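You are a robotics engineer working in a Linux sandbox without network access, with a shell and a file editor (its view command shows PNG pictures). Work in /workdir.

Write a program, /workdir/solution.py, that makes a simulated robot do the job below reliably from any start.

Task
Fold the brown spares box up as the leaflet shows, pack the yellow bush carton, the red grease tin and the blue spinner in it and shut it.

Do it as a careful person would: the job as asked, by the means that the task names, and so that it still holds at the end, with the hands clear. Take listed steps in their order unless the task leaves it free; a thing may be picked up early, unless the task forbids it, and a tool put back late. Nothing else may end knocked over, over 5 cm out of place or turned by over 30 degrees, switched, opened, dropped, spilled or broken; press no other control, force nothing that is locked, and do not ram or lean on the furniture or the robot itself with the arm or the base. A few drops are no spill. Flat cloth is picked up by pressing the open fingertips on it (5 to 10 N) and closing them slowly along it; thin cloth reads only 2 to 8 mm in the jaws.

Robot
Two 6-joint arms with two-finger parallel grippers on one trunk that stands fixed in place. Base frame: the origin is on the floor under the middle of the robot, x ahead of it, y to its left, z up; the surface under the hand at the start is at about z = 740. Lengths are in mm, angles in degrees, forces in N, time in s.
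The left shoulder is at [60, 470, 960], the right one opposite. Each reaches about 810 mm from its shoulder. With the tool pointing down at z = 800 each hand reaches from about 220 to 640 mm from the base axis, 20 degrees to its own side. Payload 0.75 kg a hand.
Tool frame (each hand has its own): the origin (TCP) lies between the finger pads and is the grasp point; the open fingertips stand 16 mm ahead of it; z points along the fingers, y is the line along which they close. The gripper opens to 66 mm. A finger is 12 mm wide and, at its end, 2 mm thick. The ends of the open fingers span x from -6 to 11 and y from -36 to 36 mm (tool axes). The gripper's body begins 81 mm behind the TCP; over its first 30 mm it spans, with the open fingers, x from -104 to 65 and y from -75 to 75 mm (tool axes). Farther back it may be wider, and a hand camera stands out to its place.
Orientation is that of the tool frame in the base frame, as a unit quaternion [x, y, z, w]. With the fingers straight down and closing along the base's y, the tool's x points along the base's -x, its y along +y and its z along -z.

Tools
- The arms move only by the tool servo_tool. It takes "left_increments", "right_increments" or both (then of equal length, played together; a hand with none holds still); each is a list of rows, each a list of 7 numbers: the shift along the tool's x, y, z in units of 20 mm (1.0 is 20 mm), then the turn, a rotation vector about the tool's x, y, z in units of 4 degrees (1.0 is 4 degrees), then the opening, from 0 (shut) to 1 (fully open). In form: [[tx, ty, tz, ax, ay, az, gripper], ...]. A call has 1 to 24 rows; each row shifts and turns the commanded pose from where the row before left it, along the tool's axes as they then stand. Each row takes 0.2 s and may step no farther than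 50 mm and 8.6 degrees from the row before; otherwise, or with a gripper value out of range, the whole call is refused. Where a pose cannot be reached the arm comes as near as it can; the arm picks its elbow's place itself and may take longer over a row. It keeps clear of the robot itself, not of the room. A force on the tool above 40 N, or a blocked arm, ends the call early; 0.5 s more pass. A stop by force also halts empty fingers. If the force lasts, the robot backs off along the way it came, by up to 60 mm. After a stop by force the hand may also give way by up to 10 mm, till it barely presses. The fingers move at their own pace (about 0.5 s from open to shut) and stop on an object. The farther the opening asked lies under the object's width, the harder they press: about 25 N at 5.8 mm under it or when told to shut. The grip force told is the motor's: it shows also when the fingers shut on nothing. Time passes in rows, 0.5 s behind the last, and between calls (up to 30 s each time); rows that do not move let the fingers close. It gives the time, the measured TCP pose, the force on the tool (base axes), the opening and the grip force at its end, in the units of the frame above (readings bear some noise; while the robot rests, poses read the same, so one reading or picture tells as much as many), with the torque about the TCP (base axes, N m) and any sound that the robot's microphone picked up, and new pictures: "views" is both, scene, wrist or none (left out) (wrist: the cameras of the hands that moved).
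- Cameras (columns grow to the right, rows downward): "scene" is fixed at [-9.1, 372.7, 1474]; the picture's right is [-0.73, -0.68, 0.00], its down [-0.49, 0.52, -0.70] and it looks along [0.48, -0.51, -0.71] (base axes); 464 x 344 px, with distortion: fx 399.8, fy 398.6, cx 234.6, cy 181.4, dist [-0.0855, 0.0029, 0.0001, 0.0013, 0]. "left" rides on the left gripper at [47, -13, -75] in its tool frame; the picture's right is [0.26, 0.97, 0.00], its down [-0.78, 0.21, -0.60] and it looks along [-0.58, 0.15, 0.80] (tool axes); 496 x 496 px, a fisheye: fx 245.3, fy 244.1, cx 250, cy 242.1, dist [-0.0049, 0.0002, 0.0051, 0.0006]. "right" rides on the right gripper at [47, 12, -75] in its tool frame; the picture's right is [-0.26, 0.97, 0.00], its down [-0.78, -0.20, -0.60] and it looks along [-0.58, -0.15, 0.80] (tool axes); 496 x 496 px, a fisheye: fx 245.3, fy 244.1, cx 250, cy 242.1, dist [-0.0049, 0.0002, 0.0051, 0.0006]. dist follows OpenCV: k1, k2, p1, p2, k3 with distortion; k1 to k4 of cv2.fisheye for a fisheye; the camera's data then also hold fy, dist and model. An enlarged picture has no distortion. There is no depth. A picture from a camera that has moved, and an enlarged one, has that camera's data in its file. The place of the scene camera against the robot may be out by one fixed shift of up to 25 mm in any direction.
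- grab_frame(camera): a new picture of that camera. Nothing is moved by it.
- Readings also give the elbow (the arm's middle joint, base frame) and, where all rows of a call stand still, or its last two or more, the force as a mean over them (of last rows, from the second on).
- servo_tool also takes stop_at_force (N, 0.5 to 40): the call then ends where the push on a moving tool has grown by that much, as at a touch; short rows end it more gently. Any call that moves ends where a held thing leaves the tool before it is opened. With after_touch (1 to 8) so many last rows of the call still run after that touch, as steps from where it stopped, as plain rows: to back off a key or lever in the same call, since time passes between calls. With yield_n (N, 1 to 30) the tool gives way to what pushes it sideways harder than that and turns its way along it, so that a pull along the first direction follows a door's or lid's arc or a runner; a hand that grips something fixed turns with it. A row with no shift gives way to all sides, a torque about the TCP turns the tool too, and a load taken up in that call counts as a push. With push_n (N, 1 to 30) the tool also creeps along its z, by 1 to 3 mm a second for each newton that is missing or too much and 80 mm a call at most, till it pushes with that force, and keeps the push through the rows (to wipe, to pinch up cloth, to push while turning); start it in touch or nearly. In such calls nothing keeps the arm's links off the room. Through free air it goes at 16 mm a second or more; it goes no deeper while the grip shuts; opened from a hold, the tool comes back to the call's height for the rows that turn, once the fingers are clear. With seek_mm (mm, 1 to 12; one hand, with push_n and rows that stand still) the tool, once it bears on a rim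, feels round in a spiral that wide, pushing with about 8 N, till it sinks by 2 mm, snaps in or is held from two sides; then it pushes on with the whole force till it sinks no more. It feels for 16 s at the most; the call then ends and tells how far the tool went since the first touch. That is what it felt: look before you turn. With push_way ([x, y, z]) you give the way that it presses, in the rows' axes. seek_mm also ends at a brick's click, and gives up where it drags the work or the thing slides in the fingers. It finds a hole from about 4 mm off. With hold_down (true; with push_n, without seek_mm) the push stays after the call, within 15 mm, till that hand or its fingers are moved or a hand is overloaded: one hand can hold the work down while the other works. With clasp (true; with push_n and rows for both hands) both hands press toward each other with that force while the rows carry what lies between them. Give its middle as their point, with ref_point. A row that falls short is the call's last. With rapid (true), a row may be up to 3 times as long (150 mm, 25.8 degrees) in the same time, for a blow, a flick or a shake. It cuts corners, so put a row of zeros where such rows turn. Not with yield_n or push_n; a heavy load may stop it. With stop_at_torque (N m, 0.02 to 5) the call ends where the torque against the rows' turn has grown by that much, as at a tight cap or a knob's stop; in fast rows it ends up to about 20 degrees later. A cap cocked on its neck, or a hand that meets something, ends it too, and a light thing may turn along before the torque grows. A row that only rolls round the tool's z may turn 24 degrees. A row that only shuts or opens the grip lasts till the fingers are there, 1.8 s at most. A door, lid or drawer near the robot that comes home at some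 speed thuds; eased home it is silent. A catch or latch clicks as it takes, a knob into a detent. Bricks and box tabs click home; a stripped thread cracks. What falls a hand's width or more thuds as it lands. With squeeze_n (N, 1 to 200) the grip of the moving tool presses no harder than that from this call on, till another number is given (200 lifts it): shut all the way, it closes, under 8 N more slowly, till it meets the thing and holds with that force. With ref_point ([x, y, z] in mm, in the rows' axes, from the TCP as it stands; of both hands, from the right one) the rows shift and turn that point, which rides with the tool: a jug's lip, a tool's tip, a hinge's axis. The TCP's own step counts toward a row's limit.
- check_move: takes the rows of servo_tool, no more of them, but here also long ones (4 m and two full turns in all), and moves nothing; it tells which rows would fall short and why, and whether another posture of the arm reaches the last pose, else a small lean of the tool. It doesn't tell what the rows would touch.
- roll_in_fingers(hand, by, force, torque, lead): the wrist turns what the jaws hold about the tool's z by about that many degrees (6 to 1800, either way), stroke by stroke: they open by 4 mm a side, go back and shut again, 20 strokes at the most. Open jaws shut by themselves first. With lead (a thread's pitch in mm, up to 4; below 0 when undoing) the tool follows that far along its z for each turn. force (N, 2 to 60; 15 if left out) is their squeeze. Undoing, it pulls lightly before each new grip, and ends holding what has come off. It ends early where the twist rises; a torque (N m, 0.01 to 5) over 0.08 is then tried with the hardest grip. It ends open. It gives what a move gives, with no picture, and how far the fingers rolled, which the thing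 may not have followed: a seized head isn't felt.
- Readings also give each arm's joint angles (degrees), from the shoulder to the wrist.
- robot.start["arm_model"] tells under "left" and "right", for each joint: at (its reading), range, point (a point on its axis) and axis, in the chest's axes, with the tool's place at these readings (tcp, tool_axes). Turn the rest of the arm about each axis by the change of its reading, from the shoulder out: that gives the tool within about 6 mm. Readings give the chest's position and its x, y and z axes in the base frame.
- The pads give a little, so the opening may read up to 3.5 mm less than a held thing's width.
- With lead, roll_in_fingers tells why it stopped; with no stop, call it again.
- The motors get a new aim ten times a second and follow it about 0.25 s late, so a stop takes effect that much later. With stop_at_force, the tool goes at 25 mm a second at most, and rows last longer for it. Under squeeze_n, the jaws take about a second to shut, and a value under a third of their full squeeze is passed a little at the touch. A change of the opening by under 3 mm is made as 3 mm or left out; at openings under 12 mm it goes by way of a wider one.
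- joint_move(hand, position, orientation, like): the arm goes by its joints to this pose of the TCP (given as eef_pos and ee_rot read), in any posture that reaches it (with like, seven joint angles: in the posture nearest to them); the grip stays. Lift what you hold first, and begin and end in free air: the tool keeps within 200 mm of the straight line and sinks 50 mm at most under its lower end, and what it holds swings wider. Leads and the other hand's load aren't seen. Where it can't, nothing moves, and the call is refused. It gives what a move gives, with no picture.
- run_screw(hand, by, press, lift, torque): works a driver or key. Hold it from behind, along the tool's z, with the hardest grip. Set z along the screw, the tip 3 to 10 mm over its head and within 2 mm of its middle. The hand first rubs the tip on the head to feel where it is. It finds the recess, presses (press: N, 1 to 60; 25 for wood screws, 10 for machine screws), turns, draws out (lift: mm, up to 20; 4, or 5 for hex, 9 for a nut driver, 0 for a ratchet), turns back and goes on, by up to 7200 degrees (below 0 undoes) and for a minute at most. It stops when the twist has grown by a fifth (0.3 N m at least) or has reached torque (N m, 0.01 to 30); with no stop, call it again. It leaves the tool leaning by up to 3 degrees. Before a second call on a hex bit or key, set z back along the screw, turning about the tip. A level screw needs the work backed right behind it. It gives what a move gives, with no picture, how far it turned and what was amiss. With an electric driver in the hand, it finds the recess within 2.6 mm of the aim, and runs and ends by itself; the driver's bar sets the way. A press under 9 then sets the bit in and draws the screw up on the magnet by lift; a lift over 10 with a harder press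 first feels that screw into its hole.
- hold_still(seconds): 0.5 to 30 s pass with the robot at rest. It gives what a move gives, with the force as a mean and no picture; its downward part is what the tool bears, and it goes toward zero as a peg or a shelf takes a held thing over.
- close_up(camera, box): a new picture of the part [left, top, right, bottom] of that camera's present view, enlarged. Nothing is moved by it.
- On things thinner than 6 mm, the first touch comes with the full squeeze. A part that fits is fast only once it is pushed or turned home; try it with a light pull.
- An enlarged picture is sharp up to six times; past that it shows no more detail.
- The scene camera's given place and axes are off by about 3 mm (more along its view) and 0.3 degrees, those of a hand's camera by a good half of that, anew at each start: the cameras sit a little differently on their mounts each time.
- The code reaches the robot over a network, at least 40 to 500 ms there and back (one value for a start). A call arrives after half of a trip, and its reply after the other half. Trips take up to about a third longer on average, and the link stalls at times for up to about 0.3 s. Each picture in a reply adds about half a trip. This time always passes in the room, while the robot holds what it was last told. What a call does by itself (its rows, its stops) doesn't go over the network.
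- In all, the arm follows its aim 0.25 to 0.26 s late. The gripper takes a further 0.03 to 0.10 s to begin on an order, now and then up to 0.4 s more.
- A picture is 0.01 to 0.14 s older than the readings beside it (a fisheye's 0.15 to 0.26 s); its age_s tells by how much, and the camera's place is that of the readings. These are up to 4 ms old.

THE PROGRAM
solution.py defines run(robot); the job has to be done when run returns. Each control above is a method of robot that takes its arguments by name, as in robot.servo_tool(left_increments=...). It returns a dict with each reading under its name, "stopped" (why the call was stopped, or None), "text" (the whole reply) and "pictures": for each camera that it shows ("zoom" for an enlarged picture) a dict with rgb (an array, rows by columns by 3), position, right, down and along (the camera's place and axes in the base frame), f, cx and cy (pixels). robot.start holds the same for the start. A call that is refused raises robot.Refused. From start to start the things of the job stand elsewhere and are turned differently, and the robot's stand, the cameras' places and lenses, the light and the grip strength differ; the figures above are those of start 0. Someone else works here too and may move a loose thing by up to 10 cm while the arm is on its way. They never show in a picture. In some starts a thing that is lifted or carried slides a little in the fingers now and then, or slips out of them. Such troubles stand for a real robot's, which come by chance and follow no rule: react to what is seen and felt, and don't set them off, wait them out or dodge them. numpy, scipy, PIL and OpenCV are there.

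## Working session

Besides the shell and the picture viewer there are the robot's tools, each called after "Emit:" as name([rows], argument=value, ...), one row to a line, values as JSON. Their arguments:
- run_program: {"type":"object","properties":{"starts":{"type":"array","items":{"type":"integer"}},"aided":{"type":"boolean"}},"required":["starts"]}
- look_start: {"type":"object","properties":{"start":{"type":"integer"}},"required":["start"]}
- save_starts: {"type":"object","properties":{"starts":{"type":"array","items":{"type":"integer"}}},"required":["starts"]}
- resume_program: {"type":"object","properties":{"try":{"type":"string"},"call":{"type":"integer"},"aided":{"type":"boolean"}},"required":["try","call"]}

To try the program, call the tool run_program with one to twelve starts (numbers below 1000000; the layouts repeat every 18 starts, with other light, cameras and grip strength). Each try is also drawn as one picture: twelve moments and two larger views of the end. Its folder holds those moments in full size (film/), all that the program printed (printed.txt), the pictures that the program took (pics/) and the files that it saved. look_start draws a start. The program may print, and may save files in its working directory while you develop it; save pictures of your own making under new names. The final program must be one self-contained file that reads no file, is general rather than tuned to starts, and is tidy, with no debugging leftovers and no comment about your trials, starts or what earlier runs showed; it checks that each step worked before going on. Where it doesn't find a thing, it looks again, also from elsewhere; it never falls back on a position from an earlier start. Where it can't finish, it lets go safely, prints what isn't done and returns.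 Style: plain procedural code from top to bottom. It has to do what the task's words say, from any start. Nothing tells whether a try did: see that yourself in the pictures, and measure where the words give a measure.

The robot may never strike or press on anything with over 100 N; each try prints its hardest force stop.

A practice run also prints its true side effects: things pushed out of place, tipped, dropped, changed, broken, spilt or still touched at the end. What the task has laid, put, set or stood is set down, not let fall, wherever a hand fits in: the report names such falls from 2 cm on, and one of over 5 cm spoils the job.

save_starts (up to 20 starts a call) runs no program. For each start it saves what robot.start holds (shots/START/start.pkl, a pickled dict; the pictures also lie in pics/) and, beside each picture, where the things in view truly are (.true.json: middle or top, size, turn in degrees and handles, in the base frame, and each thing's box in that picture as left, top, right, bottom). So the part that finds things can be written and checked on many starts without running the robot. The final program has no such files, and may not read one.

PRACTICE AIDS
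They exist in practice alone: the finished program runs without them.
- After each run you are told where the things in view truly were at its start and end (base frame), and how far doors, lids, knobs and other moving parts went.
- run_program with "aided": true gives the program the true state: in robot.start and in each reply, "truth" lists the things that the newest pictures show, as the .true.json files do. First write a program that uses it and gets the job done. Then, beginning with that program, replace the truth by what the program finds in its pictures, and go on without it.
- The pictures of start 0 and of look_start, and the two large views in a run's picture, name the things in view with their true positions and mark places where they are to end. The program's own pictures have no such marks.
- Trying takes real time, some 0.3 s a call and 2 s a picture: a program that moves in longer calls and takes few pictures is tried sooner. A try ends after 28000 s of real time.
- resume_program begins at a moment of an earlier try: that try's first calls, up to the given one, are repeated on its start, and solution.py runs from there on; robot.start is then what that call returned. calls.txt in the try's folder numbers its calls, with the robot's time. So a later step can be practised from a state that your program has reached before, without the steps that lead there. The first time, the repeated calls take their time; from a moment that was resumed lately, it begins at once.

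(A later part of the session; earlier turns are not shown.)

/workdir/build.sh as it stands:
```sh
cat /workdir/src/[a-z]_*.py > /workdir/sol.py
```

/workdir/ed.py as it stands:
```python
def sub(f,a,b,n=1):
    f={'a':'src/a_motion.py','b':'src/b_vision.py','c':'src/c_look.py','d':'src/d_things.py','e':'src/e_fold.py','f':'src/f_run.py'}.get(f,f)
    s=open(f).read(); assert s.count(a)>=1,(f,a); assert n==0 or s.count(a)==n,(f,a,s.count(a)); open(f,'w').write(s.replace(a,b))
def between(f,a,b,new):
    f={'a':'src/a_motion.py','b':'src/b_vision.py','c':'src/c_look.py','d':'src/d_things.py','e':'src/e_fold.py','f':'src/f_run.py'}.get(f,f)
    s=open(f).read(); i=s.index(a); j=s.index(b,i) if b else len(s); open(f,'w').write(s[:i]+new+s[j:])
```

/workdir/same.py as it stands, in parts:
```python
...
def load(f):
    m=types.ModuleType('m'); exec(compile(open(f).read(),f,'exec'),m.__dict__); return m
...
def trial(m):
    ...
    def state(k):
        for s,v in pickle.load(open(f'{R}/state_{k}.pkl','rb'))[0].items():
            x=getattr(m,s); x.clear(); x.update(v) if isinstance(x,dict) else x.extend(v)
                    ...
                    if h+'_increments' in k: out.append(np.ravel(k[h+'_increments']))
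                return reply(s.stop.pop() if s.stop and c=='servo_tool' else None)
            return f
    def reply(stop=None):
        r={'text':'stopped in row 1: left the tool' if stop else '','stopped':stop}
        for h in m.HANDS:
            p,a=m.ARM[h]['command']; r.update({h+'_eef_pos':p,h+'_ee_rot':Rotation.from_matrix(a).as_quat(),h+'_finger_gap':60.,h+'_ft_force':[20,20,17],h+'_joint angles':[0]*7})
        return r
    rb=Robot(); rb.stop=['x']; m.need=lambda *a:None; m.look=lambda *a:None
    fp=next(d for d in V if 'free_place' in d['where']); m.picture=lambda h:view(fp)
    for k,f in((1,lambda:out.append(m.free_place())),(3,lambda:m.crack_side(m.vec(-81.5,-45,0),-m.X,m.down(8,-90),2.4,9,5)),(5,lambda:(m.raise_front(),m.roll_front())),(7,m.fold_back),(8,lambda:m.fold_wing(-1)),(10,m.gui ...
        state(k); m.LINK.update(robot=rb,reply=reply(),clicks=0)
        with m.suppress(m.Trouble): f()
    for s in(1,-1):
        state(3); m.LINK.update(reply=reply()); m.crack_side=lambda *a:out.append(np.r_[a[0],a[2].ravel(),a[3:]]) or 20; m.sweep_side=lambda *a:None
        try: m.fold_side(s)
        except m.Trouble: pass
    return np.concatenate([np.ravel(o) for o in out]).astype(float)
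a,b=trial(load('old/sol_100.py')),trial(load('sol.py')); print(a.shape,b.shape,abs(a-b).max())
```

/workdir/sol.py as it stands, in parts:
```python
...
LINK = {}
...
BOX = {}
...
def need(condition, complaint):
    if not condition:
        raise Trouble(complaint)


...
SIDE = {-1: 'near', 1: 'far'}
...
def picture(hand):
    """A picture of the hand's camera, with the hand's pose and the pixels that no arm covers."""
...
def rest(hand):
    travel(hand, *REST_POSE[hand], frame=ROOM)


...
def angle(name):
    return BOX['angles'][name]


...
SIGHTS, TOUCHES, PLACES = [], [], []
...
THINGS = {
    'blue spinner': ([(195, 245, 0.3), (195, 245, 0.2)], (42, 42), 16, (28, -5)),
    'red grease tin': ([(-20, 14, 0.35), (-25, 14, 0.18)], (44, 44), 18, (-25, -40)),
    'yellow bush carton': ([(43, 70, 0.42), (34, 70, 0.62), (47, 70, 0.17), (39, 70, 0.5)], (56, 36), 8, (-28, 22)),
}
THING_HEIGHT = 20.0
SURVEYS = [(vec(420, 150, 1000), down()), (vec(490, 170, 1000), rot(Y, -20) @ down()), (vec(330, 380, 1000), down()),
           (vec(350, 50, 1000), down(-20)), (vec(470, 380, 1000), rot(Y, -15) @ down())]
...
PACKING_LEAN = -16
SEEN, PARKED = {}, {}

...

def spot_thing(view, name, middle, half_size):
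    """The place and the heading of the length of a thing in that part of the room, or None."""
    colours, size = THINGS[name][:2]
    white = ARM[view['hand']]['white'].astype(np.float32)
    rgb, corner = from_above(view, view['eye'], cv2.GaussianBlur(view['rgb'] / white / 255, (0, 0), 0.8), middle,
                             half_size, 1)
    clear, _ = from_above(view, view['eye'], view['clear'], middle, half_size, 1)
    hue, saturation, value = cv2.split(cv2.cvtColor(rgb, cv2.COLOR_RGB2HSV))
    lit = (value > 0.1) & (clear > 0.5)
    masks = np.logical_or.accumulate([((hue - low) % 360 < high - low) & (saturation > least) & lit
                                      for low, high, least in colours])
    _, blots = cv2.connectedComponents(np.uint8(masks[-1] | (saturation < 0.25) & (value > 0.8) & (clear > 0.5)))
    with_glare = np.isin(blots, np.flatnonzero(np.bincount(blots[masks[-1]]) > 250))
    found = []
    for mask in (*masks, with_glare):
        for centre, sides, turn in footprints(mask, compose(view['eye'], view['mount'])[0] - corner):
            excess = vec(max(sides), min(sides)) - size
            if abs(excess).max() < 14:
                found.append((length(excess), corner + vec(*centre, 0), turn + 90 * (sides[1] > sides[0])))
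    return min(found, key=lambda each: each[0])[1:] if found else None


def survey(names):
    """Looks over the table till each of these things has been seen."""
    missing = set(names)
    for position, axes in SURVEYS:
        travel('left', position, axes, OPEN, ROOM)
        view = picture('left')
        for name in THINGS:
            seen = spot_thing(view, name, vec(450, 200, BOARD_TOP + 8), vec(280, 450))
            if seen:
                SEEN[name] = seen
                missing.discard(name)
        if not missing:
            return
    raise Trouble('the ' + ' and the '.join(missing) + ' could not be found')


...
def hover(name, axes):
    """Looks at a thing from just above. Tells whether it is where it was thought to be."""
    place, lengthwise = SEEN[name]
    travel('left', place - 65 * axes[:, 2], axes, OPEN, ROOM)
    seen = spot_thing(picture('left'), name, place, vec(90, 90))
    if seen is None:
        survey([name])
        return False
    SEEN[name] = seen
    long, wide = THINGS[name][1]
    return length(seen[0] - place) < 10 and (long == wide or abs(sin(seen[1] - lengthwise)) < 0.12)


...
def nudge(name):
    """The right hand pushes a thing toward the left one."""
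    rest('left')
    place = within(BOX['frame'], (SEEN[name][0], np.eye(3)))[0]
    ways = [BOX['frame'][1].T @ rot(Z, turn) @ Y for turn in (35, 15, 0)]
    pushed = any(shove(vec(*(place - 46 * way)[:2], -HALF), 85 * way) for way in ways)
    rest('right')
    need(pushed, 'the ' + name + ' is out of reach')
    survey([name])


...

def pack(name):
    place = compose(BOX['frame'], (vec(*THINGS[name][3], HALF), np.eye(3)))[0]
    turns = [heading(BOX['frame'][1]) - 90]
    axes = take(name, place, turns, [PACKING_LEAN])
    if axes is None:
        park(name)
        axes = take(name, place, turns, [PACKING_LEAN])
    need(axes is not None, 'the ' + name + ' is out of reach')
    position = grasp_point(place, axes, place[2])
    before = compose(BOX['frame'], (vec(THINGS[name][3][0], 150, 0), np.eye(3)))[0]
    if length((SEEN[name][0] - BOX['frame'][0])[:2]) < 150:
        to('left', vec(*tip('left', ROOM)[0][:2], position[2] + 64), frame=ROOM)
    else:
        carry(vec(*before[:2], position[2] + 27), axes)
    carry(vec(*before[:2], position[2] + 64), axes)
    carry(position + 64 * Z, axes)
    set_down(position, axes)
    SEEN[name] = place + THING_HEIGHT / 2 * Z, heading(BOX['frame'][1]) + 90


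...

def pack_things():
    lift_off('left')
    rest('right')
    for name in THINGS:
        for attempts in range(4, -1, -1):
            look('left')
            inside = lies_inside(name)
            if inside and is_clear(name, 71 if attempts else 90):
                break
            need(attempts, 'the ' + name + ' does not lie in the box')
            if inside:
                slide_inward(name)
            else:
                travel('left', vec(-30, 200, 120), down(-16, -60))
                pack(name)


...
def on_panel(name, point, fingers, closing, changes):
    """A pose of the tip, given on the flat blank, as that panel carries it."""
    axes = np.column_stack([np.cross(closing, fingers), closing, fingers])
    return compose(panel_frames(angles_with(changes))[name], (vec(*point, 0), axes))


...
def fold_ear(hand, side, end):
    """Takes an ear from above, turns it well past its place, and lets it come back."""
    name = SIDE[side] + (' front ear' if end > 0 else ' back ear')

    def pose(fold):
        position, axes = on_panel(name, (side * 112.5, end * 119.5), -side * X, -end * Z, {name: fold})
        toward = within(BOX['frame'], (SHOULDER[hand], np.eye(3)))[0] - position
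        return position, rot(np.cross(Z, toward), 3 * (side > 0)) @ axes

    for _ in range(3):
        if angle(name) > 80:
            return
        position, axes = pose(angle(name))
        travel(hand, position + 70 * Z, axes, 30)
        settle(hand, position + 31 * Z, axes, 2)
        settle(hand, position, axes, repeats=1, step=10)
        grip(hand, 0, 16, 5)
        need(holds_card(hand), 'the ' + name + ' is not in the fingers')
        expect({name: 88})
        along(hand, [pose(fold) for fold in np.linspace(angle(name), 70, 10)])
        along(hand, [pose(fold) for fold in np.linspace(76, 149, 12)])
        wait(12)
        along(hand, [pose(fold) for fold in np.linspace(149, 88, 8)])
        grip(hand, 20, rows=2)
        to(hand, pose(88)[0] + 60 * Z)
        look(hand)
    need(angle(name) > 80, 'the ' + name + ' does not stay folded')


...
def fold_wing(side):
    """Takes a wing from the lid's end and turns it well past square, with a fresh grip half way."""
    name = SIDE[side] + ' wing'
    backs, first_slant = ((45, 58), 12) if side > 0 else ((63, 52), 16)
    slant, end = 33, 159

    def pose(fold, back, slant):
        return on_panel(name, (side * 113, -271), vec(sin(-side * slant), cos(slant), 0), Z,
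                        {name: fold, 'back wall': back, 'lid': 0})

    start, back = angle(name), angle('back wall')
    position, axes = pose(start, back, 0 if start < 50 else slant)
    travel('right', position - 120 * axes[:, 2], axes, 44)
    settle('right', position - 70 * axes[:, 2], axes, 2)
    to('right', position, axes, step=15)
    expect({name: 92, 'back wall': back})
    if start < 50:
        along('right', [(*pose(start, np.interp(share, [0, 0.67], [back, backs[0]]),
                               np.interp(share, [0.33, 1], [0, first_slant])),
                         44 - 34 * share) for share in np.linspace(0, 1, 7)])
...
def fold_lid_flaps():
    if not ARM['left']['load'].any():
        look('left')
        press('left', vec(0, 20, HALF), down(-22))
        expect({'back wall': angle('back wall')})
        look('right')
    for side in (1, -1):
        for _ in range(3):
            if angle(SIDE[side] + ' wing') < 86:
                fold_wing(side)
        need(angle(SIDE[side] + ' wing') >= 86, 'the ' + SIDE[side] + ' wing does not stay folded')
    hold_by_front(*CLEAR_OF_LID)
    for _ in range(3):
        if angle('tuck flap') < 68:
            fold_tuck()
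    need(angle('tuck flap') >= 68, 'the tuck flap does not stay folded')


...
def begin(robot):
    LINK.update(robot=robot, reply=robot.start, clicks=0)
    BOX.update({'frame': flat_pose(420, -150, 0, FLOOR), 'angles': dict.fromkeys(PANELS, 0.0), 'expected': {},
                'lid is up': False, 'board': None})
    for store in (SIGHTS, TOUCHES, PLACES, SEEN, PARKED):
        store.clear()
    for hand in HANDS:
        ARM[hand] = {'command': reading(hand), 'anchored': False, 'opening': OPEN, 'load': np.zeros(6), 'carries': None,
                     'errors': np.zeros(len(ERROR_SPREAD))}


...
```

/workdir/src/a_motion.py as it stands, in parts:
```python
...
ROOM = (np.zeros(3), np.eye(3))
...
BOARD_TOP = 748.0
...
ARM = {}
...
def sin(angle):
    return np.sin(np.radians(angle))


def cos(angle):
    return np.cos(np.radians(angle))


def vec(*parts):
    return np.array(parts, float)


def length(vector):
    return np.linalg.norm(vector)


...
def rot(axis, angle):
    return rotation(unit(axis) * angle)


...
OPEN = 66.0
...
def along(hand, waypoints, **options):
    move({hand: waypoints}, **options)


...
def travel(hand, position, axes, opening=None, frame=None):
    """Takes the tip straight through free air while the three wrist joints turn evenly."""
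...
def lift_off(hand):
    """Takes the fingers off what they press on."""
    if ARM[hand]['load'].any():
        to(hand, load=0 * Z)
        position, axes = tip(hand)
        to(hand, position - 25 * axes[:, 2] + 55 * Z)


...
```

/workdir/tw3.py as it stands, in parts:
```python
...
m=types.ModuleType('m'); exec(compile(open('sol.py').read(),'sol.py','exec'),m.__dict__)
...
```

```bash
cd /workdir; cp -r src old/src_101b 2>/dev/null; python - <<'EOF'
from ed import *
# things that lean on something or stand on edge
sub('d','''def spot_thing(view, name, middle, half_size):
    """The place and the heading of the length of a thing in that part of the room, or None."""
    colours, size = THINGS[name][:2]
''','''def spot_thing(view, name, middle, half_size, tilted=False):
    """The place and the heading of the length of a thing in that part of the room, or None.

    A thing that may be tilted is also taken if it looks no wider than it is thick.
    """
    colours, size = THINGS[name][:2]
    narrowest = THING_HEIGHT - 4 if tilted else size[1] - 14
''')
sub('d','''            if abs(excess).max() < 14:
''','''            if excess.max() < 14 and excess[0] > -14 and min(sides) > narrowest:
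''')
sub('d','''    for position, axes in SURVEYS:
        travel('left', position, axes, OPEN, ROOM)
        view = picture('left')
        for name in THINGS:
            seen = spot_thing(view, name, vec(450, 200, BOARD_TOP + 8), vec(280, 450))
''','''    for index, (position, axes) in enumerate(SURVEYS * 2):
        travel('left', position, axes, OPEN, ROOM)
        view = picture('left')
        for name in THINGS:
            tilted = index >= len(SURVEYS) and name in missing
            seen = spot_thing(view, name, vec(450, 200, BOARD_TOP + 8), vec(280, 450), tilted)
''')
sub('d',"seen = spot_thing(picture('left'), name, place, vec(90, 90))","seen = spot_thing(picture('left'), name, place, vec(90, 90), True)")
sub('d','''def pack(name):
''','''def pack(name):
    PACKINGS.append(name)
''')
sub('d',"SEEN, PARKED = {}, {}","SEEN, PARKED, PACKINGS = {}, {}, []")
sub('d','''def pack_things():
    lift_off('left')
    rest('right')
    for name in THINGS:
''','''def pack_things():
    """Packs the three things; one that has given trouble twice waits till the others are out of its way."""
    lift_off('left')
    rest('right')
    for name in sorted(THINGS, key=lambda name: PACKINGS.count(name) // 2):
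''')
sub('f',"(SIGHTS, TOUCHES, PLACES, SEEN, PARKED)","(SIGHTS, TOUCHES, PLACES, SEEN, PARKED, PACKINGS)")
# the far side must not lean inward
sub('e','''    """Takes an ear from above, turns it well past its place, and lets it come back."""
    name = SIDE[side] + (' front ear' if end > 0 else ' back ear')

    def pose(fold):
''','''    """Takes an ear from above, turns it well past its place, and lets it come back.

    The far back ear is drawn up and outward on its way back, so that its side does not lean in under the lid's wing.
    """
    name = SIDE[side] + (' front ear' if end > 0 else ' back ear')
    relief = vec(2, 0, 3.5) * (side > 0 > end)

    def pose(fold, eased=0):
''')
sub('e',"return position, rot(np.cross(Z, toward), 3 * (side > 0)) @ axes","return position + eased * relief, rot(np.cross(Z, toward), 3 * (side > 0)) @ axes")
sub('e',"along(hand, [pose(fold) for fold in np.linspace(149, 88, 8)])","along(hand, [pose(fold, eased) for fold, eased in np.linspace((149, 0.5), (88, 1), 8)])")
# a wing that is short of square is folded again, held nearer to its edge
sub('e','''    slant, end = 33, 159

    def pose(fold, back, slant):
        return on_panel(name, (side * 113, -271), vec(sin(-side * slant), cos(slant), 0), Z,
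                        {name: fold, 'back wall': back, 'lid': 0})

    start, back = angle(name), angle('back wall')
''','''    start, back, slant, end = angle(name), angle('back wall'), 33, 159

    def pose(fold, back, slant):
        return on_panel(name, (side * (113 if start < 50 else 115), -271), vec(sin(-side * slant), cos(slant), 0), Z,
                        {name: fold, 'back wall': back, 'lid': 0})

''')
sub('e','''    for side in (1, -1):
        for _ in range(3):
            if angle(SIDE[side] + ' wing') < 86:
                fold_wing(side)
''','''    for side in (1, -1):
        for wanted in (90, 90, 88):
            if angle(SIDE[side] + ' wing') < wanted:
                fold_wing(side)
''')
EOF
sh build.sh; cat > tt.py <<'EOF'
import sys,json,glob,types,numpy as np,cv2
from tw3 import m
np.set_printoptions(precision=1,suppress=True,linewidth=200)
def mk(d,n):
    j=json.load(open(f'{d}/pics/{n}.json')); rgb=cv2.imread(f'{d}/pics/{n}.png')[...,::-1].copy()
    v={k:j[k] for k in('f','fy','cx','cy','dist')}; 
    R=np.column_stack([j[k] for k in('right','down','along')]); u,_,w=np.linalg.svd(R)
    clear=np.zeros(rgb.shape[:2],np.uint8); cv2.circle(clear,(250,242),250,1,-1); clear[420:]=0
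    for poly in ([(0,180),(178,168),(120,400),(0,410)],[(322,205),(496,280),(496,420),(340,410)]): cv2.fillPoly(clear,[np.array(poly)],0)
    v.update(rgb=rgb,hand='left',eye=(np.array(j['position']),u@w),mount=m.ROOM,clear=clear.astype(np.float32)); return v
d='runs/101_start211'
b=np.median(mk(d,'1010_left')['rgb'][80:160,380:440].reshape(-1,3),0); m.ARM['left']={'white':b/b.mean()}
old=m.footprints
def fp(*a):
    for r in old(*a): S.append(np.round(r[1])); yield r
m.footprints=fp
for n in sorted(int(f.split('/')[-1][:-9]) for f in glob.glob(d+'/pics/*_left.png')):
    if 780<n<880 or 1026<n<1040:
        v=mk(d,f'{n}_left'); hover=v['eye'][0][2]<930
        S=[]; a=(m.vec(330,467,756),m.vec(90,90)) if hover else (m.vec(450,200,756),m.vec(280,450))
        r=m.spot_thing(v,'red grease tin',*a); s=S[:2]; t=m.spot_thing(v,'red grease tin',*a,True); c=m.spot_thing(v,'yellow bush carton',*a)
        print(n,v['eye'][0].round(),'strict',r and r[0],'tilted',t and (t[0],round(t[1])),*s,'carton',c and c[0])
EOF
OMP_NUM_THREADS=1 python tt.py
```

```text
783 [339. 101. 993.] strict None tilted None carton None
788 [340. 421. 890.] strict None tilted (array([329.4, 458.2, 756. ]), 0) [40. 29.] [40. 29.] carton [332.6 418.6 756. ]
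791 [336. 381. 888.] strict None tilted None [39. 15.] [39. 15.] carton [330.1 413.1 756. ]
794 [ 376.  131. 1094.] strict None tilted None carton [331.1 379.6 756. ]
797 [ 419.  152. 1075.] strict None tilted None carton None
800 [ 289.  362. 1092.] strict [335.9 443.  756. ] tilted (array([335.9, 443. , 756. ]), 0) [38. 30.] [38. 30.] carton [336.4 396.7 756. ]
804 [ 310.   64. 1098.] strict None tilted None carton None
807 [ 410.  363. 1081.] strict None tilted None carton None
819 [337. 101. 992.] strict None tilted None carton None
823 [339. 101. 992.] strict None tilted None carton None
826 [339. 101. 992.] strict None tilted None carton None
830 [338. 101. 993.] strict None tilted None carton None
835 [337. 381. 890.] strict None tilted None [39. 16.] [39. 16.] carton [330.5 413.2 756. ]
838 [ 377.  132. 1095.] strict None tilted None carton [331.1 379.1 756. ]
841 [ 420.  151. 1073.] strict None tilted None carton None
844 [ 290.  362. 1092.] strict [334.9 443.  756. ] tilted (array([334.9, 443. , 756. ]), 0) [38. 30.] [38. 30.] carton [336.4 396.7 756. ]
847 [339. 382. 897.] strict None tilted (array([328.1, 455.7, 756. ]), 4) [39. 18.] [39. 18.] carton [330.6 412.6 756. ]
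850 [ 377.  131. 1094.] strict None tilted None carton [331.1 379.1 756. ]
854 [ 419.  150. 1075.] strict None tilted None carton None
857 [ 289.  360. 1090.] strict [334.9 443.  756. ] tilted (array([334.9, 443. , 756. ]), 0) [38. 30.] [38. 30.] carton [335.4 397.7 756. ]
860 [ 309.   62. 1096.] strict None tilted None carton None
863 [ 411.  361. 1079.] strict None tilted None carton None
875 [338. 101. 995.] strict None tilted None carton None
879 [339. 102. 991.] strict None tilted None carton None
1027 [341. 382. 895.] strict None tilted (array([328.1, 455.7, 756. ]), 2) [39. 17.] [39. 17.] carton [330.8 412.6 756. ]
1030 [ 376.  129. 1094.] strict None tilted None carton [331.1 378.6 756. ]
1033 [ 419.  149. 1073.] strict None tilted None carton None
1036 [ 289.  360. 1093.] strict [335.4 442.5 756. ] tilted (array([335.4, 442.5, 756. ]), 0) [39. 31.] [39. 31.] carton [336.4 397.2 756. ]
1039 [340. 383. 897.] strict None tilted (array([328.2, 455.9, 756. ]), 6) [40. 19.] [40. 19.] carton [330.7 412.6 756. ]
```

```bash
cd /workdir; python - <<'EOF'
from ed import *
sub('d',"A thing that may be tilted is also taken if it looks no wider than it is thick.","A thing that may be tilted, as after a slip, may look much narrower than it is.")
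sub('d',"narrowest = THING_HEIGHT - 4 if tilted else size[1] - 14","narrowest = 12 if tilted else size[1] - 14")
EOF
sh build.sh; cat > tu.py <<'EOF'
import sys,pickle,glob,numpy as np
from multiprocessing import Pool
from tw3 import m
np.set_printoptions(precision=0,suppress=True,linewidth=200)
def one(d):
    out=[];n=0
    for f in sorted(glob.glob(d+'/view_*.pkl')):
        v=pickle.load(open(f,'rb'))
        if v['view']['hand']!='left' or not any(k in v['where'] for k in('hover','survey','free_place')): continue
        m.ARM['left']=v['arm']; view={**v['view'],'clear':v['view']['clear'].astype(np.float32)}
        c=view['eye'][0]; a=(m.vec(c[0],c[1],756),m.vec(150,150)) if 'survey' not in v['where'] and 'free' not in v['where'] else (m.vec(450,200,756),m.vec(280,450))
        for name in m.THINGS:
            n+=1
            s,t=(m.spot_thing(view,name,*a,k) for k in(False,True))
            if t and (s is None or m.length(s[0]-t[0])>1):
                T=v['now'].get(name); out.append((d[9:],f[-8:-4],v['where'][-16:],name[:4],'strict' if s else '-',t[0][:2].round(),T and round(m.length(np.array(T['centre'][:2])-t[0][:2]))))
    return n,out
with Pool(4) as p: R=p.map(one,sorted(glob.glob('runs/09[89]_start*')))
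print(sum(r[0] for r in R))
for r in R:
    for o in r[1]: print(*o)
EOF
nproc; OMP_NUM_THREADS=1 timeout 400 python tu.py
```

```text
2
1020
start100 0058 park>take>hover red  - [357. 229.] 11
start103 0110 park>take>hover blue - [332. 348.] 2
start107 0049 survey blue - [289.  25.] 7
start107 0049 survey red  - [494.  32.] 16
start108 0736 pack>take>hover red  - [221. 508.] 564
start110 0082 park>free_place yell - [485. 330.] 335
start110 0786 pack>take>hover yell - [268. 410.] 117
start110 0824 pack>take>hover red  - [225. 515.] 568
start112 0053 park>free_place red  - [427. 181.] 12
start112 0080 park>free_place red  - [428. 182.] 11
start113 0084 park>take>hover red  - [521.  57.] 5
start113 0106 park>hover blue - [320. 353.] 7
start114 0110 survey red  - [335. 378.] 5
start114 0113 survey yell - [528. -39.] 322
start114 0141 park>hover yell - [431. 472.] 330
start115 0053 survey red  - [410. 183.] 18
start115 0059 park>take>hover blue - [524.  61.] 10
start117 0101 park>hover red  - [321. 354.] 4
start118 0056 park>take>hover red  - [357. 231.] 11
start120 0080 park>hover yell - [253. 360.] 361
start120 0725 pack>take>hover yell - [254. 400.] 128
```

```bash
cd /workdir; python - <<'EOF'
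from ed import *
sub('d',"    narrowest = 12 if tilted else size[1] - 14\n","")
sub('d','''    for mask in (*masks, with_glare):
''','''    for doubt, mask in enumerate((*masks, with_glare)):
        narrowest = 12 if tilted and not doubt else size[1] - 14
''')
sub('d',"A thing that may be tilted, as after a slip, may look much narrower than it is.","One that may be tilted, as after a slip, may look much narrower than it is, if its colour is plain.")
EOF
sh build.sh; OMP_NUM_THREADS=1 timeout 400 python tu.py;  OMP_NUM_THREADS=1 python tt.py | grep -v "tilted None carton"
```

```text
1020
start100 0058 park>take>hover red  - [357. 229.] 10
start103 0110 park>take>hover blue - [331. 348.] 2
start107 0049 survey blue - [288.  25.] 6
start108 0736 pack>take>hover red  - [221. 508.] 564
start110 0824 pack>take>hover red  - [225. 515.] 568
start112 0080 park>free_place red  - [428. 182.] 10
start113 0084 park>take>hover red  - [521.  57.] 5
start113 0106 park>hover blue - [320. 353.] 7
start114 0110 survey red  - [335. 378.] 5
start115 0059 park>take>hover blue - [524.  61.] 9
start117 0101 park>hover red  - [321. 354.] 4
start118 0056 park>take>hover red  - [357. 231.] 11
788 [340. 421. 890.] strict None tilted (array([329.4, 458.2, 756. ]), 0) [40. 29.] [40. 29.] carton [332.6 418.6 756. ]
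791 [336. 381. 888.] strict None tilted (array([327.7, 455. , 756. ]), 0) [39. 15.] [39. 15.] carton [330.1 413.1 756. ]
800 [ 289.  362. 1092.] strict [335.9 443.  756. ] tilted (array([335.9, 443. , 756. ]), 0) [38. 30.] [38. 30.] carton [336.4 396.7 756. ]
835 [337. 381. 890.] strict None tilted (array([327.8, 455.5, 756. ]), 0) [39. 16.] [39. 16.] carton [330.5 413.2 756. ]
844 [ 290.  362. 1092.] strict [334.9 443.  756. ] tilted (array([334.9, 443. , 756. ]), 0) [38. 30.] [38. 30.] carton [336.4 396.7 756. ]
847 [339. 382. 897.] strict None tilted (array([328.1, 455.7, 756. ]), 4) [39. 18.] [39. 18.] carton [330.6 412.6 756. ]
857 [ 289.  360. 1090.] strict [334.9 443.  756. ] tilted (array([334.9, 443. , 756. ]), 0) [38. 30.] [38. 30.] carton [335.4 397.7 756. ]
1027 [341. 382. 895.] strict None tilted (array([328.1, 455.7, 756. ]), 2) [39. 17.] [39. 17.] carton [330.8 412.6 756. ]
1036 [ 289.  360. 1093.] strict [335.4 442.5 756. ] tilted (array([335.4, 442.5, 756. ]), 0) [39. 31.] [39. 31.] carton [336.4 397.2 756. ]
1039 [340. 383. 897.] strict None tilted (array([328.2, 455.9, 756. ]), 6) [40. 19.] [40. 19.] carton [330.7 412.6 756. ]
```

```bash
cd /workdir; python - <<'EOF'
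from ed import *
sub('d',"    seen = spot_thing(picture('left'), name, place, vec(90, 90), True)\n","    view = picture('left')\n    seen = spot_thing(view, name, place, vec(90, 90)) or spot_thing(view, name, place, vec(65, 65), True)\n")
sub('d','''    need(pushed, 'the ' + name + ' is out of reach')
    survey([name])
''','''    survey([name])
    need(pushed, 'the ' + name + ' is out of reach')
''')
EOF
sh build.sh; awk 'length>120' sol.py; python -m pyflakes sol.py 2>&1 | head; diff solution.py sol.py; OMP_NUM_THREADS=1 python same.py
cat > same2.py <<'EOF'
src=open('same.py').read()
src=src.replace("    for s in(1,-1):\n","""    for k,f in((6,lambda:m.fold_ear('right',1,-1)),(6,lambda:m.fold_ear('right',-1,-1)),(8,lambda:(m.BOX['angles'].update({'far wing':88,'near wing':93,'tuck flap':78}),m.fold_lid_flaps())),(9,m.pack_things),(9,lambda:m.survey(m.THINGS)),(9,lambda:m.nudge('blue spinner'))):
        state(k); m.LINK.update(robot=rb,reply=reply(),clicks=0); n=len(out)
        try: f()
        except m.Trouble as t: print('trouble',t)
        print(k,len(out)-n,getattr(m,'PACKINGS',None))
    for s in(1,-1):
""").replace("a,b=trial(load('old/sol_100.py')),trial(load('sol.py')); print(a.shape,b.shape,abs(a-b).max())","trial(load('sol.py'))").replace("m.need=lambda *a:None","m.need=lambda c,t:None if c or 'pick' not in t else 1/0")
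exec(src)
EOF
OMP_NUM_THREADS=1 timeout 300 python same2.py
```

```text
python3.13: No module named pyflakes
994c994
< SEEN, PARKED = {}, {}
---
> SEEN, PARKED, PACKINGS = {}, {}, []
1011,1012c1011,1015
< def spot_thing(view, name, middle, half_size):
<     """The place and the heading of the length of a thing in that part of the room, or None."""
---
> def spot_thing(view, name, middle, half_size, tilted=False):
>     """The place and the heading of the length of a thing in that part of the room, or None.
> 
>     One that may be tilted, as after a slip, may look much narrower than it is, if its colour is plain.
>     """
1025c1028,1029
<     for mask in (*masks, with_glare):
---
>     for doubt, mask in enumerate((*masks, with_glare)):
>         narrowest = 12 if tilted and not doubt else size[1] - 14
1028c1032
<             if abs(excess).max() < 14:
---
>             if excess.max() < 14 and excess[0] > -14 and min(sides) > narrowest:
1036c1040
<     for position, axes in SURVEYS:
---
>     for index, (position, axes) in enumerate(SURVEYS * 2):
1040c1044,1045
<             seen = spot_thing(view, name, vec(450, 200, BOARD_TOP + 8), vec(280, 450))
---
>             tilted = index >= len(SURVEYS) and name in missing
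>             seen = spot_thing(view, name, vec(450, 200, BOARD_TOP + 8), vec(280, 450), tilted)
1086c1091,1092
<     seen = spot_thing(picture('left'), name, place, vec(90, 90))
---
>     view = picture('left')
>     seen = spot_thing(view, name, place, vec(90, 90)) or spot_thing(view, name, place, vec(65, 65), True)
1138d1143
<     need(pushed, 'the ' + name + ' is out of reach')
1139a1145
>     need(pushed, 'the ' + name + ' is out of reach')
1215a1222
>     PACKINGS.append(name)
1264a1272
>     """Packs the three things; one that has given trouble twice waits till the others are out of its way."""
1267c1275
<     for name in THINGS:
---
>     for name in sorted(THINGS, key=lambda name: PACKINGS.count(name) // 2):
1471c1479,1482
<     """Takes an ear from above, turns it well past its place, and lets it come back."""
---
>     """Takes an ear from above, turns it well past its place, and lets it come back.
> 
>     The far back ear is drawn up and outward on its way back, so that its side does not lean in under the lid's wing.
>     """
1472a1484
>     relief = vec(2, 0, 3.5) * (side > 0 > end)
1474c1486
<     def pose(fold):
---
>     def pose(fold, eased=0):
1477c1489
<         return position, rot(np.cross(Z, toward), 3 * (side > 0)) @ axes
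---
>         return position + eased * relief, rot(np.cross(Z, toward), 3 * (side > 0)) @ axes
1492c1504
<         along(hand, [pose(fold) for fold in np.linspace(149, 88, 8)])
---
>         along(hand, [pose(fold, eased) for fold, eased in np.linspace((149, 0.5), (88, 1), 8)])
1723c1735
<     slant, end = 33, 159
---
>     start, back, slant, end = angle(name), angle('back wall'), 33, 159
1726c1738
<         return on_panel(name, (side * 113, -271), vec(sin(-side * slant), cos(slant), 0), Z,
---
>         return on_panel(name, (side * (113 if start < 50 else 115), -271), vec(sin(-side * slant), cos(slant), 0), Z,
1729d1740
<     start, back = angle(name), angle('back wall')
1787,1788c1798,1799
<         for _ in range(3):
<             if angle(SIDE[side] + ' wing') < 86:
---
>         for wanted in (90, 90, 88):
>             if angle(SIDE[side] + ' wing') < wanted:
1909c1920
<     for store in (SIGHTS, TOUCHES, PLACES, SEEN, PARKED):
---
>     for store in (SIGHTS, TOUCHES, PLACES, SEEN, PARKED, PACKINGS):
(5576,) (5576,) 2.4758753496493703e-17
6 36 []
6 34 []
8 33 []
trouble the blue spinner could not be picked up
9 136 ['blue spinner']
trouble the red grease tin and the yellow bush carton could not be found
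9 10 ['blue spinner']
9 3 ['blue spinner']
```

```bash
cd /workdir; cp solution.py old/solution_101.py; cp sol.py solution.py; cp -r src old/src_102; python -c "import ast;ast.parse(open('solution.py').read())"
```

```text
(no output)
```

Emit:
run_program(starts=[205,211,300,301,302,303,304,305,306,307,308,309], aided=false)

```text
start 205: the program ran to its end; ended at 1433 s after 858 calls; force stops 0; side effects: none; picture: runs/102_start205/film.png
truly, at the start (base frame, mm): brown spares box middle [412.0, -138.0, 749.0], turned 179.0 degrees; yellow bush carton middle [554.0, 187.0, 758.0], turned 159.0 degrees; brown spares box inside top [412.0, -139.0, 751.0], turned 179.0 degrees; red grease tin middle [396.0, 172.0, 758.0], turned 46.0 degrees; blue spinner middle [527.0, 52.0, 758.0], turned -45.0 degrees; purple plug middle [493.0, 291.0, 746.0], turned 90.0 degrees; brown spares box inner wall middle [415.0, 32.0, 749.0], turned to 0.0 degrees (shut 90.0, open 0.0); red plug middle [493.0, 333.0, 746.0], turned 90.0 degrees; brown spares box right side middle [305.0, -136.0, 749.0], turned to -0.0 degrees (shut 90.0, open 0.0); brown spares box wall top middle [414.0, 3.0, 749.0], turned to -0.0 degrees (shut 90.0, open 0.0); brown spares box right front ear middle [307.0, -23.0, 749.0], turned to -0.0 degrees (shut 90.0, open 0.0); white plug middle [493.0, 375.0, 746.0], turned 90.0 degrees; brown spares box right back ear middle [303.0, -248.0, 749.0], turned to 0.0 degrees (shut 90.0, open 0.0); brown spares box front wall middle [414.0, -25.0, 749.0], turned to -0.0 degrees (shut 90.0, open 0.0); black work board middle [411.0, -184.0, 744.0], turned -91.0 degrees; purple lead middle [612.0, 290.0, 743.0]
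truly, at the end (base frame, mm): brown spares box middle [376.0, -7.0, 749.0], turned 173.0 degrees; yellow bush carton middle [350.0, 15.0, 761.0], turned 83.0 degrees; brown spares box inside top [376.0, -9.0, 751.0], turned 173.0 degrees; red grease tin middle [346.0, -41.0, 761.0], turned 100.0 degrees; blue spinner middle [402.0, -11.0, 761.0], turned 128.0 degrees; purple plug middle [493.0, 291.0, 746.0], turned 90.0 degrees; white plug middle [493.0, 375.0, 746.0], turned 90.0 degrees; brown spares box wall top middle [386.0, 76.0, 801.0], turned to 83.0 degrees (shut 90.0, open 0.0); brown spares box right front ear middle [334.0, 82.0, 775.0], turned to 89.6 degrees (shut 90.0, open 0.0); brown spares box front wall middle [387.0, 79.0, 775.0], turned to 89.5 degrees (shut 90.0, open 0.0); brown spares box inner wall middle [386.0, 72.0, 776.0], turned to 96.2 degrees (shut 90.0, open 0.0); brown spares box lid flap middle [385.0, 67.0, 780.0], turned to 87.4 degrees (shut 90.0, open 0.0); black work board middle [410.0, -184.0, 744.0], turned -91.0 degrees; red lead middle [612.0, 333.0, 743.0]; purple lead middle [612.0, 290.0, 743.0]; white lead middle [612.0, 375.0, 743.0]
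truly, parts that move: brown spares box inner wall turns from 90 (shut) to 0 (open) degrees: 0 at the start, 0 to 107.9 on the way, 96.2 at the end; brown spares box right side turns from 90 (shut) to 0 (open) degrees: -0 at the start, -0 to 144 on the way, 89.2 at the end; brown spares box wall top turns from 90 (shut) to 0 (open) degrees: -0 at the start, -0 to 98 on the way, 83 at the end; brown spares box right front ear turns from 90 (shut) to 0 (open) degrees: -0 at the start, -21.9 to 148.7 on the way, 89.6 at the end; brown spares box right back ear turns from 90 (shut) to 0 (open) degrees: 0 at the start, -21.8 to 149.3 on the way, 89.6 at the end; brown spares box front wall turns from 90 (shut) to 0 (open) degrees: -0 at the start, -0 to 91.7 on the way, 89.5 at the end; brown spares box back wall turns from 90 (shut) to 0 (open) degrees: -0 at the start, -1.8 to 87.5 on the way, 87.5 at the end; brown spares box left side turns from 90 (shut) to 0 (open) degrees: -0 at the start, -0 to 139.8 on the way, 90.7 at the end
While clearing the board: a thing slipped out of the fingers.
The box is folded, packed and shut.

start 211: the program ran to its end; ended at 1346 s after 798 calls; force stops 0; side effects: none; picture: runs/102_start211/film.png
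truly, at the start (base frame, mm): brown spares box middle [417.0, -46.0, 749.0], turned 179.0 degrees; yellow bush carton middle [491.0, 203.0, 758.0], turned 45.0 degrees; brown spares box inside top [417.0, -48.0, 751.0], turned 179.0 degrees; red grease tin middle [307.0, 148.0, 758.0], turned -29.0 degrees; blue spinner middle [351.0, 270.0, 758.0], turned -152.0 degrees; brown spares box right side middle [310.0, -44.0, 749.0], turned to -0.0 degrees (shut 90.0, open 0.0); brown spares box right back ear middle [308.0, -155.0, 749.0], turned to 0.0 degrees (shut 90.0, open 0.0); brown spares box inner wall middle [420.0, 124.0, 749.0], turned to 0.0 degrees (shut 90.0, open 0.0); brown spares box wall top middle [420.0, 95.0, 749.0], turned to -0.0 degrees (shut 90.0, open 0.0); black work board middle [416.0, -93.0, 744.0], turned -91.0 degrees; brown spares box back wall middle [415.0, -158.0, 749.0], turned to -0.0 degrees (shut 90.0, open 0.0); brown spares box right front ear middle [312.0, 69.0, 749.0], turned to -0.0 degrees (shut 90.0, open 0.0); brown spares box front wall middle [419.0, 66.0, 749.0], turned to -0.0 degrees (shut 90.0, open 0.0); brown spares box right lid wing middle [316.0, -266.0, 749.0], turned to 0.0 degrees (shut 90.0, open 0.0); brown spares box lid middle [412.0, -265.0, 749.0], turned to 0.0 degrees (shut 90.0, open 0.0); purple plug middle [493.0, 391.0, 746.0], turned 90.0 degrees
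truly, at the end (base frame, mm): brown spares box middle [388.0, -5.0, 749.0], turned 178.0 degrees; yellow bush carton middle [360.0, 19.0, 761.0], turned -92.0 degrees; brown spares box inside top [387.0, -7.0, 751.0], turned 178.0 degrees; red grease tin middle [361.0, -45.0, 761.0], turned -34.0 degrees; blue spinner middle [414.0, -8.0, 761.0], turned -155.0 degrees; purple plug middle [493.0, 391.0, 746.0], turned 90.0 degrees; brown spares box wall top middle [391.0, 78.0, 801.0], turned to 86.8 degrees (shut 90.0, open 0.0); red plug middle [493.0, 433.0, 746.0], turned 90.0 degrees; brown spares box right front ear middle [338.0, 80.0, 775.0], turned to 89.6 degrees (shut 90.0, open 0.0); brown spares box front wall middle [391.0, 81.0, 775.0], turned to 89.4 degrees (shut 90.0, open 0.0); white plug middle [493.0, 475.0, 746.0], turned 90.0 degrees; brown spares box lid flap middle [390.0, 70.0, 784.0], turned to 88.5 degrees (shut 90.0, open 0.0); brown spares box inner wall middle [390.0, 74.0, 776.0], turned to 92.4 degrees (shut 90.0, open 0.0); purple lead middle [612.0, 390.0, 743.0]; brown spares box lid middle [387.0, -13.0, 803.0], turned to 90.9 degrees (shut 90.0, open 0.0); brown spares box right lid wing middle [312.0, -6.0, 783.0], turned to 93.3 degrees (shut 90.0, open 0.0)
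truly, parts that move: brown spares box right side turns from 90 (shut) to 0 (open) degrees: -0 at the start, -0 to 146.2 on the way, 89.1 at the end; brown spares box right back ear turns from 90 (shut) to 0 (open) degrees: 0 at the start, -27.8 to 149 on the way, 89.4 at the end; brown spares box inner wall turns from 90 (shut) to 0 (open) degrees: 0 at the start, 0 to 104.9 on the way, 92.4 at the end; brown spares box wall top turns from 90 (shut) to 0 (open) degrees: -0 at the start, -0 to 97.5 on the way, 86.8 at the end; brown spares box back wall turns from 90 (shut) to 0 (open) degrees: -0 at the start, -1.8 to 88.2 on the way, 87.4 at the end; brown spares box right front ear turns from 90 (shut) to 0 (open) degrees: -0 at the start, -27.8 to 148.3 on the way, 89.6 at the end; brown spares box front wall turns from 90 (shut) to 0 (open) degrees: -0 at the start, -0 to 91.3 on the way, 89.4 at the end; brown spares box right lid wing turns from 90 (shut) to 0 (open) degrees: 0 at the start, 0 to 157.1 on the way, 93.3 at the end
The box is folded, packed and shut.

start 300: the program ran to its end; ended at 1550 s after 812 calls; force stops 0; side effects: none; picture: runs/102_start300/film.png
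truly, at the start (base frame, mm): brown spares box middle [365.0, -147.0, 749.0], turned 179.0 degrees; yellow bush carton middle [513.0, 110.0, 758.0], turned 100.0 degrees; brown spares box inside top [365.0, -148.0, 751.0], turned 179.0 degrees; red grease tin middle [407.0, 173.0, 758.0], turned -112.0 degrees; blue spinner middle [311.0, 127.0, 758.0], turned -105.0 degrees; black work board middle [364.0, -193.0, 744.0], turned -91.0 degrees; brown spares box back wall middle [364.0, -259.0, 749.0], turned to -0.0 degrees (shut 90.0, open 0.0); brown spares box left side middle [472.0, -148.0, 749.0], turned to -0.0 degrees (shut 90.0, open 0.0); brown spares box right side middle [257.0, -146.0, 749.0], turned to -0.0 degrees (shut 90.0, open 0.0); brown spares box left back ear middle [471.0, -259.0, 749.0], turned to 0.0 degrees (shut 90.0, open 0.0); brown spares box right back ear middle [257.0, -258.0, 749.0], turned to 0.0 degrees (shut 90.0, open 0.0); brown spares box front wall middle [366.0, -34.0, 749.0], turned to -0.0 degrees (shut 90.0, open 0.0); brown spares box wall top middle [366.0, -6.0, 749.0], turned to -0.0 degrees (shut 90.0, open 0.0); brown spares box left front ear middle [473.0, -35.0, 749.0], turned to -0.0 degrees (shut 90.0, open 0.0); brown spares box inner wall middle [366.0, 23.0, 749.0], turned to 0.0 degrees (shut 90.0, open 0.0); brown spares box lid middle [363.0, -366.0, 749.0], turned to 0.0 degrees (shut 90.0, open 0.0)
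truly, at the end (base frame, mm): brown spares box middle [379.0, -3.0, 749.0], turned 179.0 degrees; yellow bush carton middle [352.0, 19.0, 761.0], turned -91.0 degrees; brown spares box inside top [379.0, -5.0, 751.0], turned 179.0 degrees; red grease tin middle [352.0, -40.0, 761.0], turned -112.0 degrees; blue spinner middle [406.0, -5.0, 761.0], turned -104.0 degrees; purple plug middle [443.0, 291.0, 746.0], turned 90.0 degrees; white plug middle [443.0, 375.0, 746.0], turned 90.0 degrees; brown spares box wall top middle [380.0, 81.0, 801.0], turned to 87.9 degrees (shut 90.0, open 0.0); brown spares box right front ear middle [328.0, 81.0, 775.0], turned to 89.6 degrees (shut 90.0, open 0.0); brown spares box front wall middle [380.0, 84.0, 775.0], turned to 89.4 degrees (shut 90.0, open 0.0); brown spares box lid flap middle [380.0, 72.0, 783.0], turned to 88.4 degrees (shut 90.0, open 0.0); brown spares box inner wall middle [380.0, 77.0, 776.0], turned to 91.3 degrees (shut 90.0, open 0.0); red lead middle [562.0, 333.0, 743.0]; purple lead middle [562.0, 290.0, 743.0]; white lead middle [562.0, 375.0, 743.0]; black work board middle [363.0, -192.0, 744.0], turned -90.0 degrees
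truly, parts that move: brown spares box back wall turns from 90 (shut) to 0 (open) degrees: -0 at the start, -1.7 to 88.5 on the way, 87.6 at the end; brown spares box left side turns from 90 (shut) to 0 (open) degrees: -0 at the start, -0 to 140.6 on the way, 90.6 at the end; brown spares box right side turns from 90 (shut) to 0 (open) degrees: -0 at the start, -0 to 146.9 on the way, 89.1 at the end; brown spares box left back ear turns from 90 (shut) to 0 (open) degrees: 0 at the start, -12.5 to 150.5 on the way, 89.5 at the end; brown spares box right back ear turns from 90 (shut) to 0 (open) degrees: 0 at the start, -28.1 to 148.6 on the way, 89.4 at the end; brown spares box front wall turns from 90 (shut) to 0 (open) degrees: -0 at the start, -0 to 91.2 on the way, 89.4 at the end; brown spares box wall top turns from 90 (shut) to 0 (open) degrees: -0 at the start, -0 to 97.6 on the way, 87.9 at the end; brown spares box left front ear turns from 90 (shut) to 0 (open) degrees: -0 at the start, -12.5 to 150.3 on the way, 89.6 at the end
The box is folded, packed and shut.

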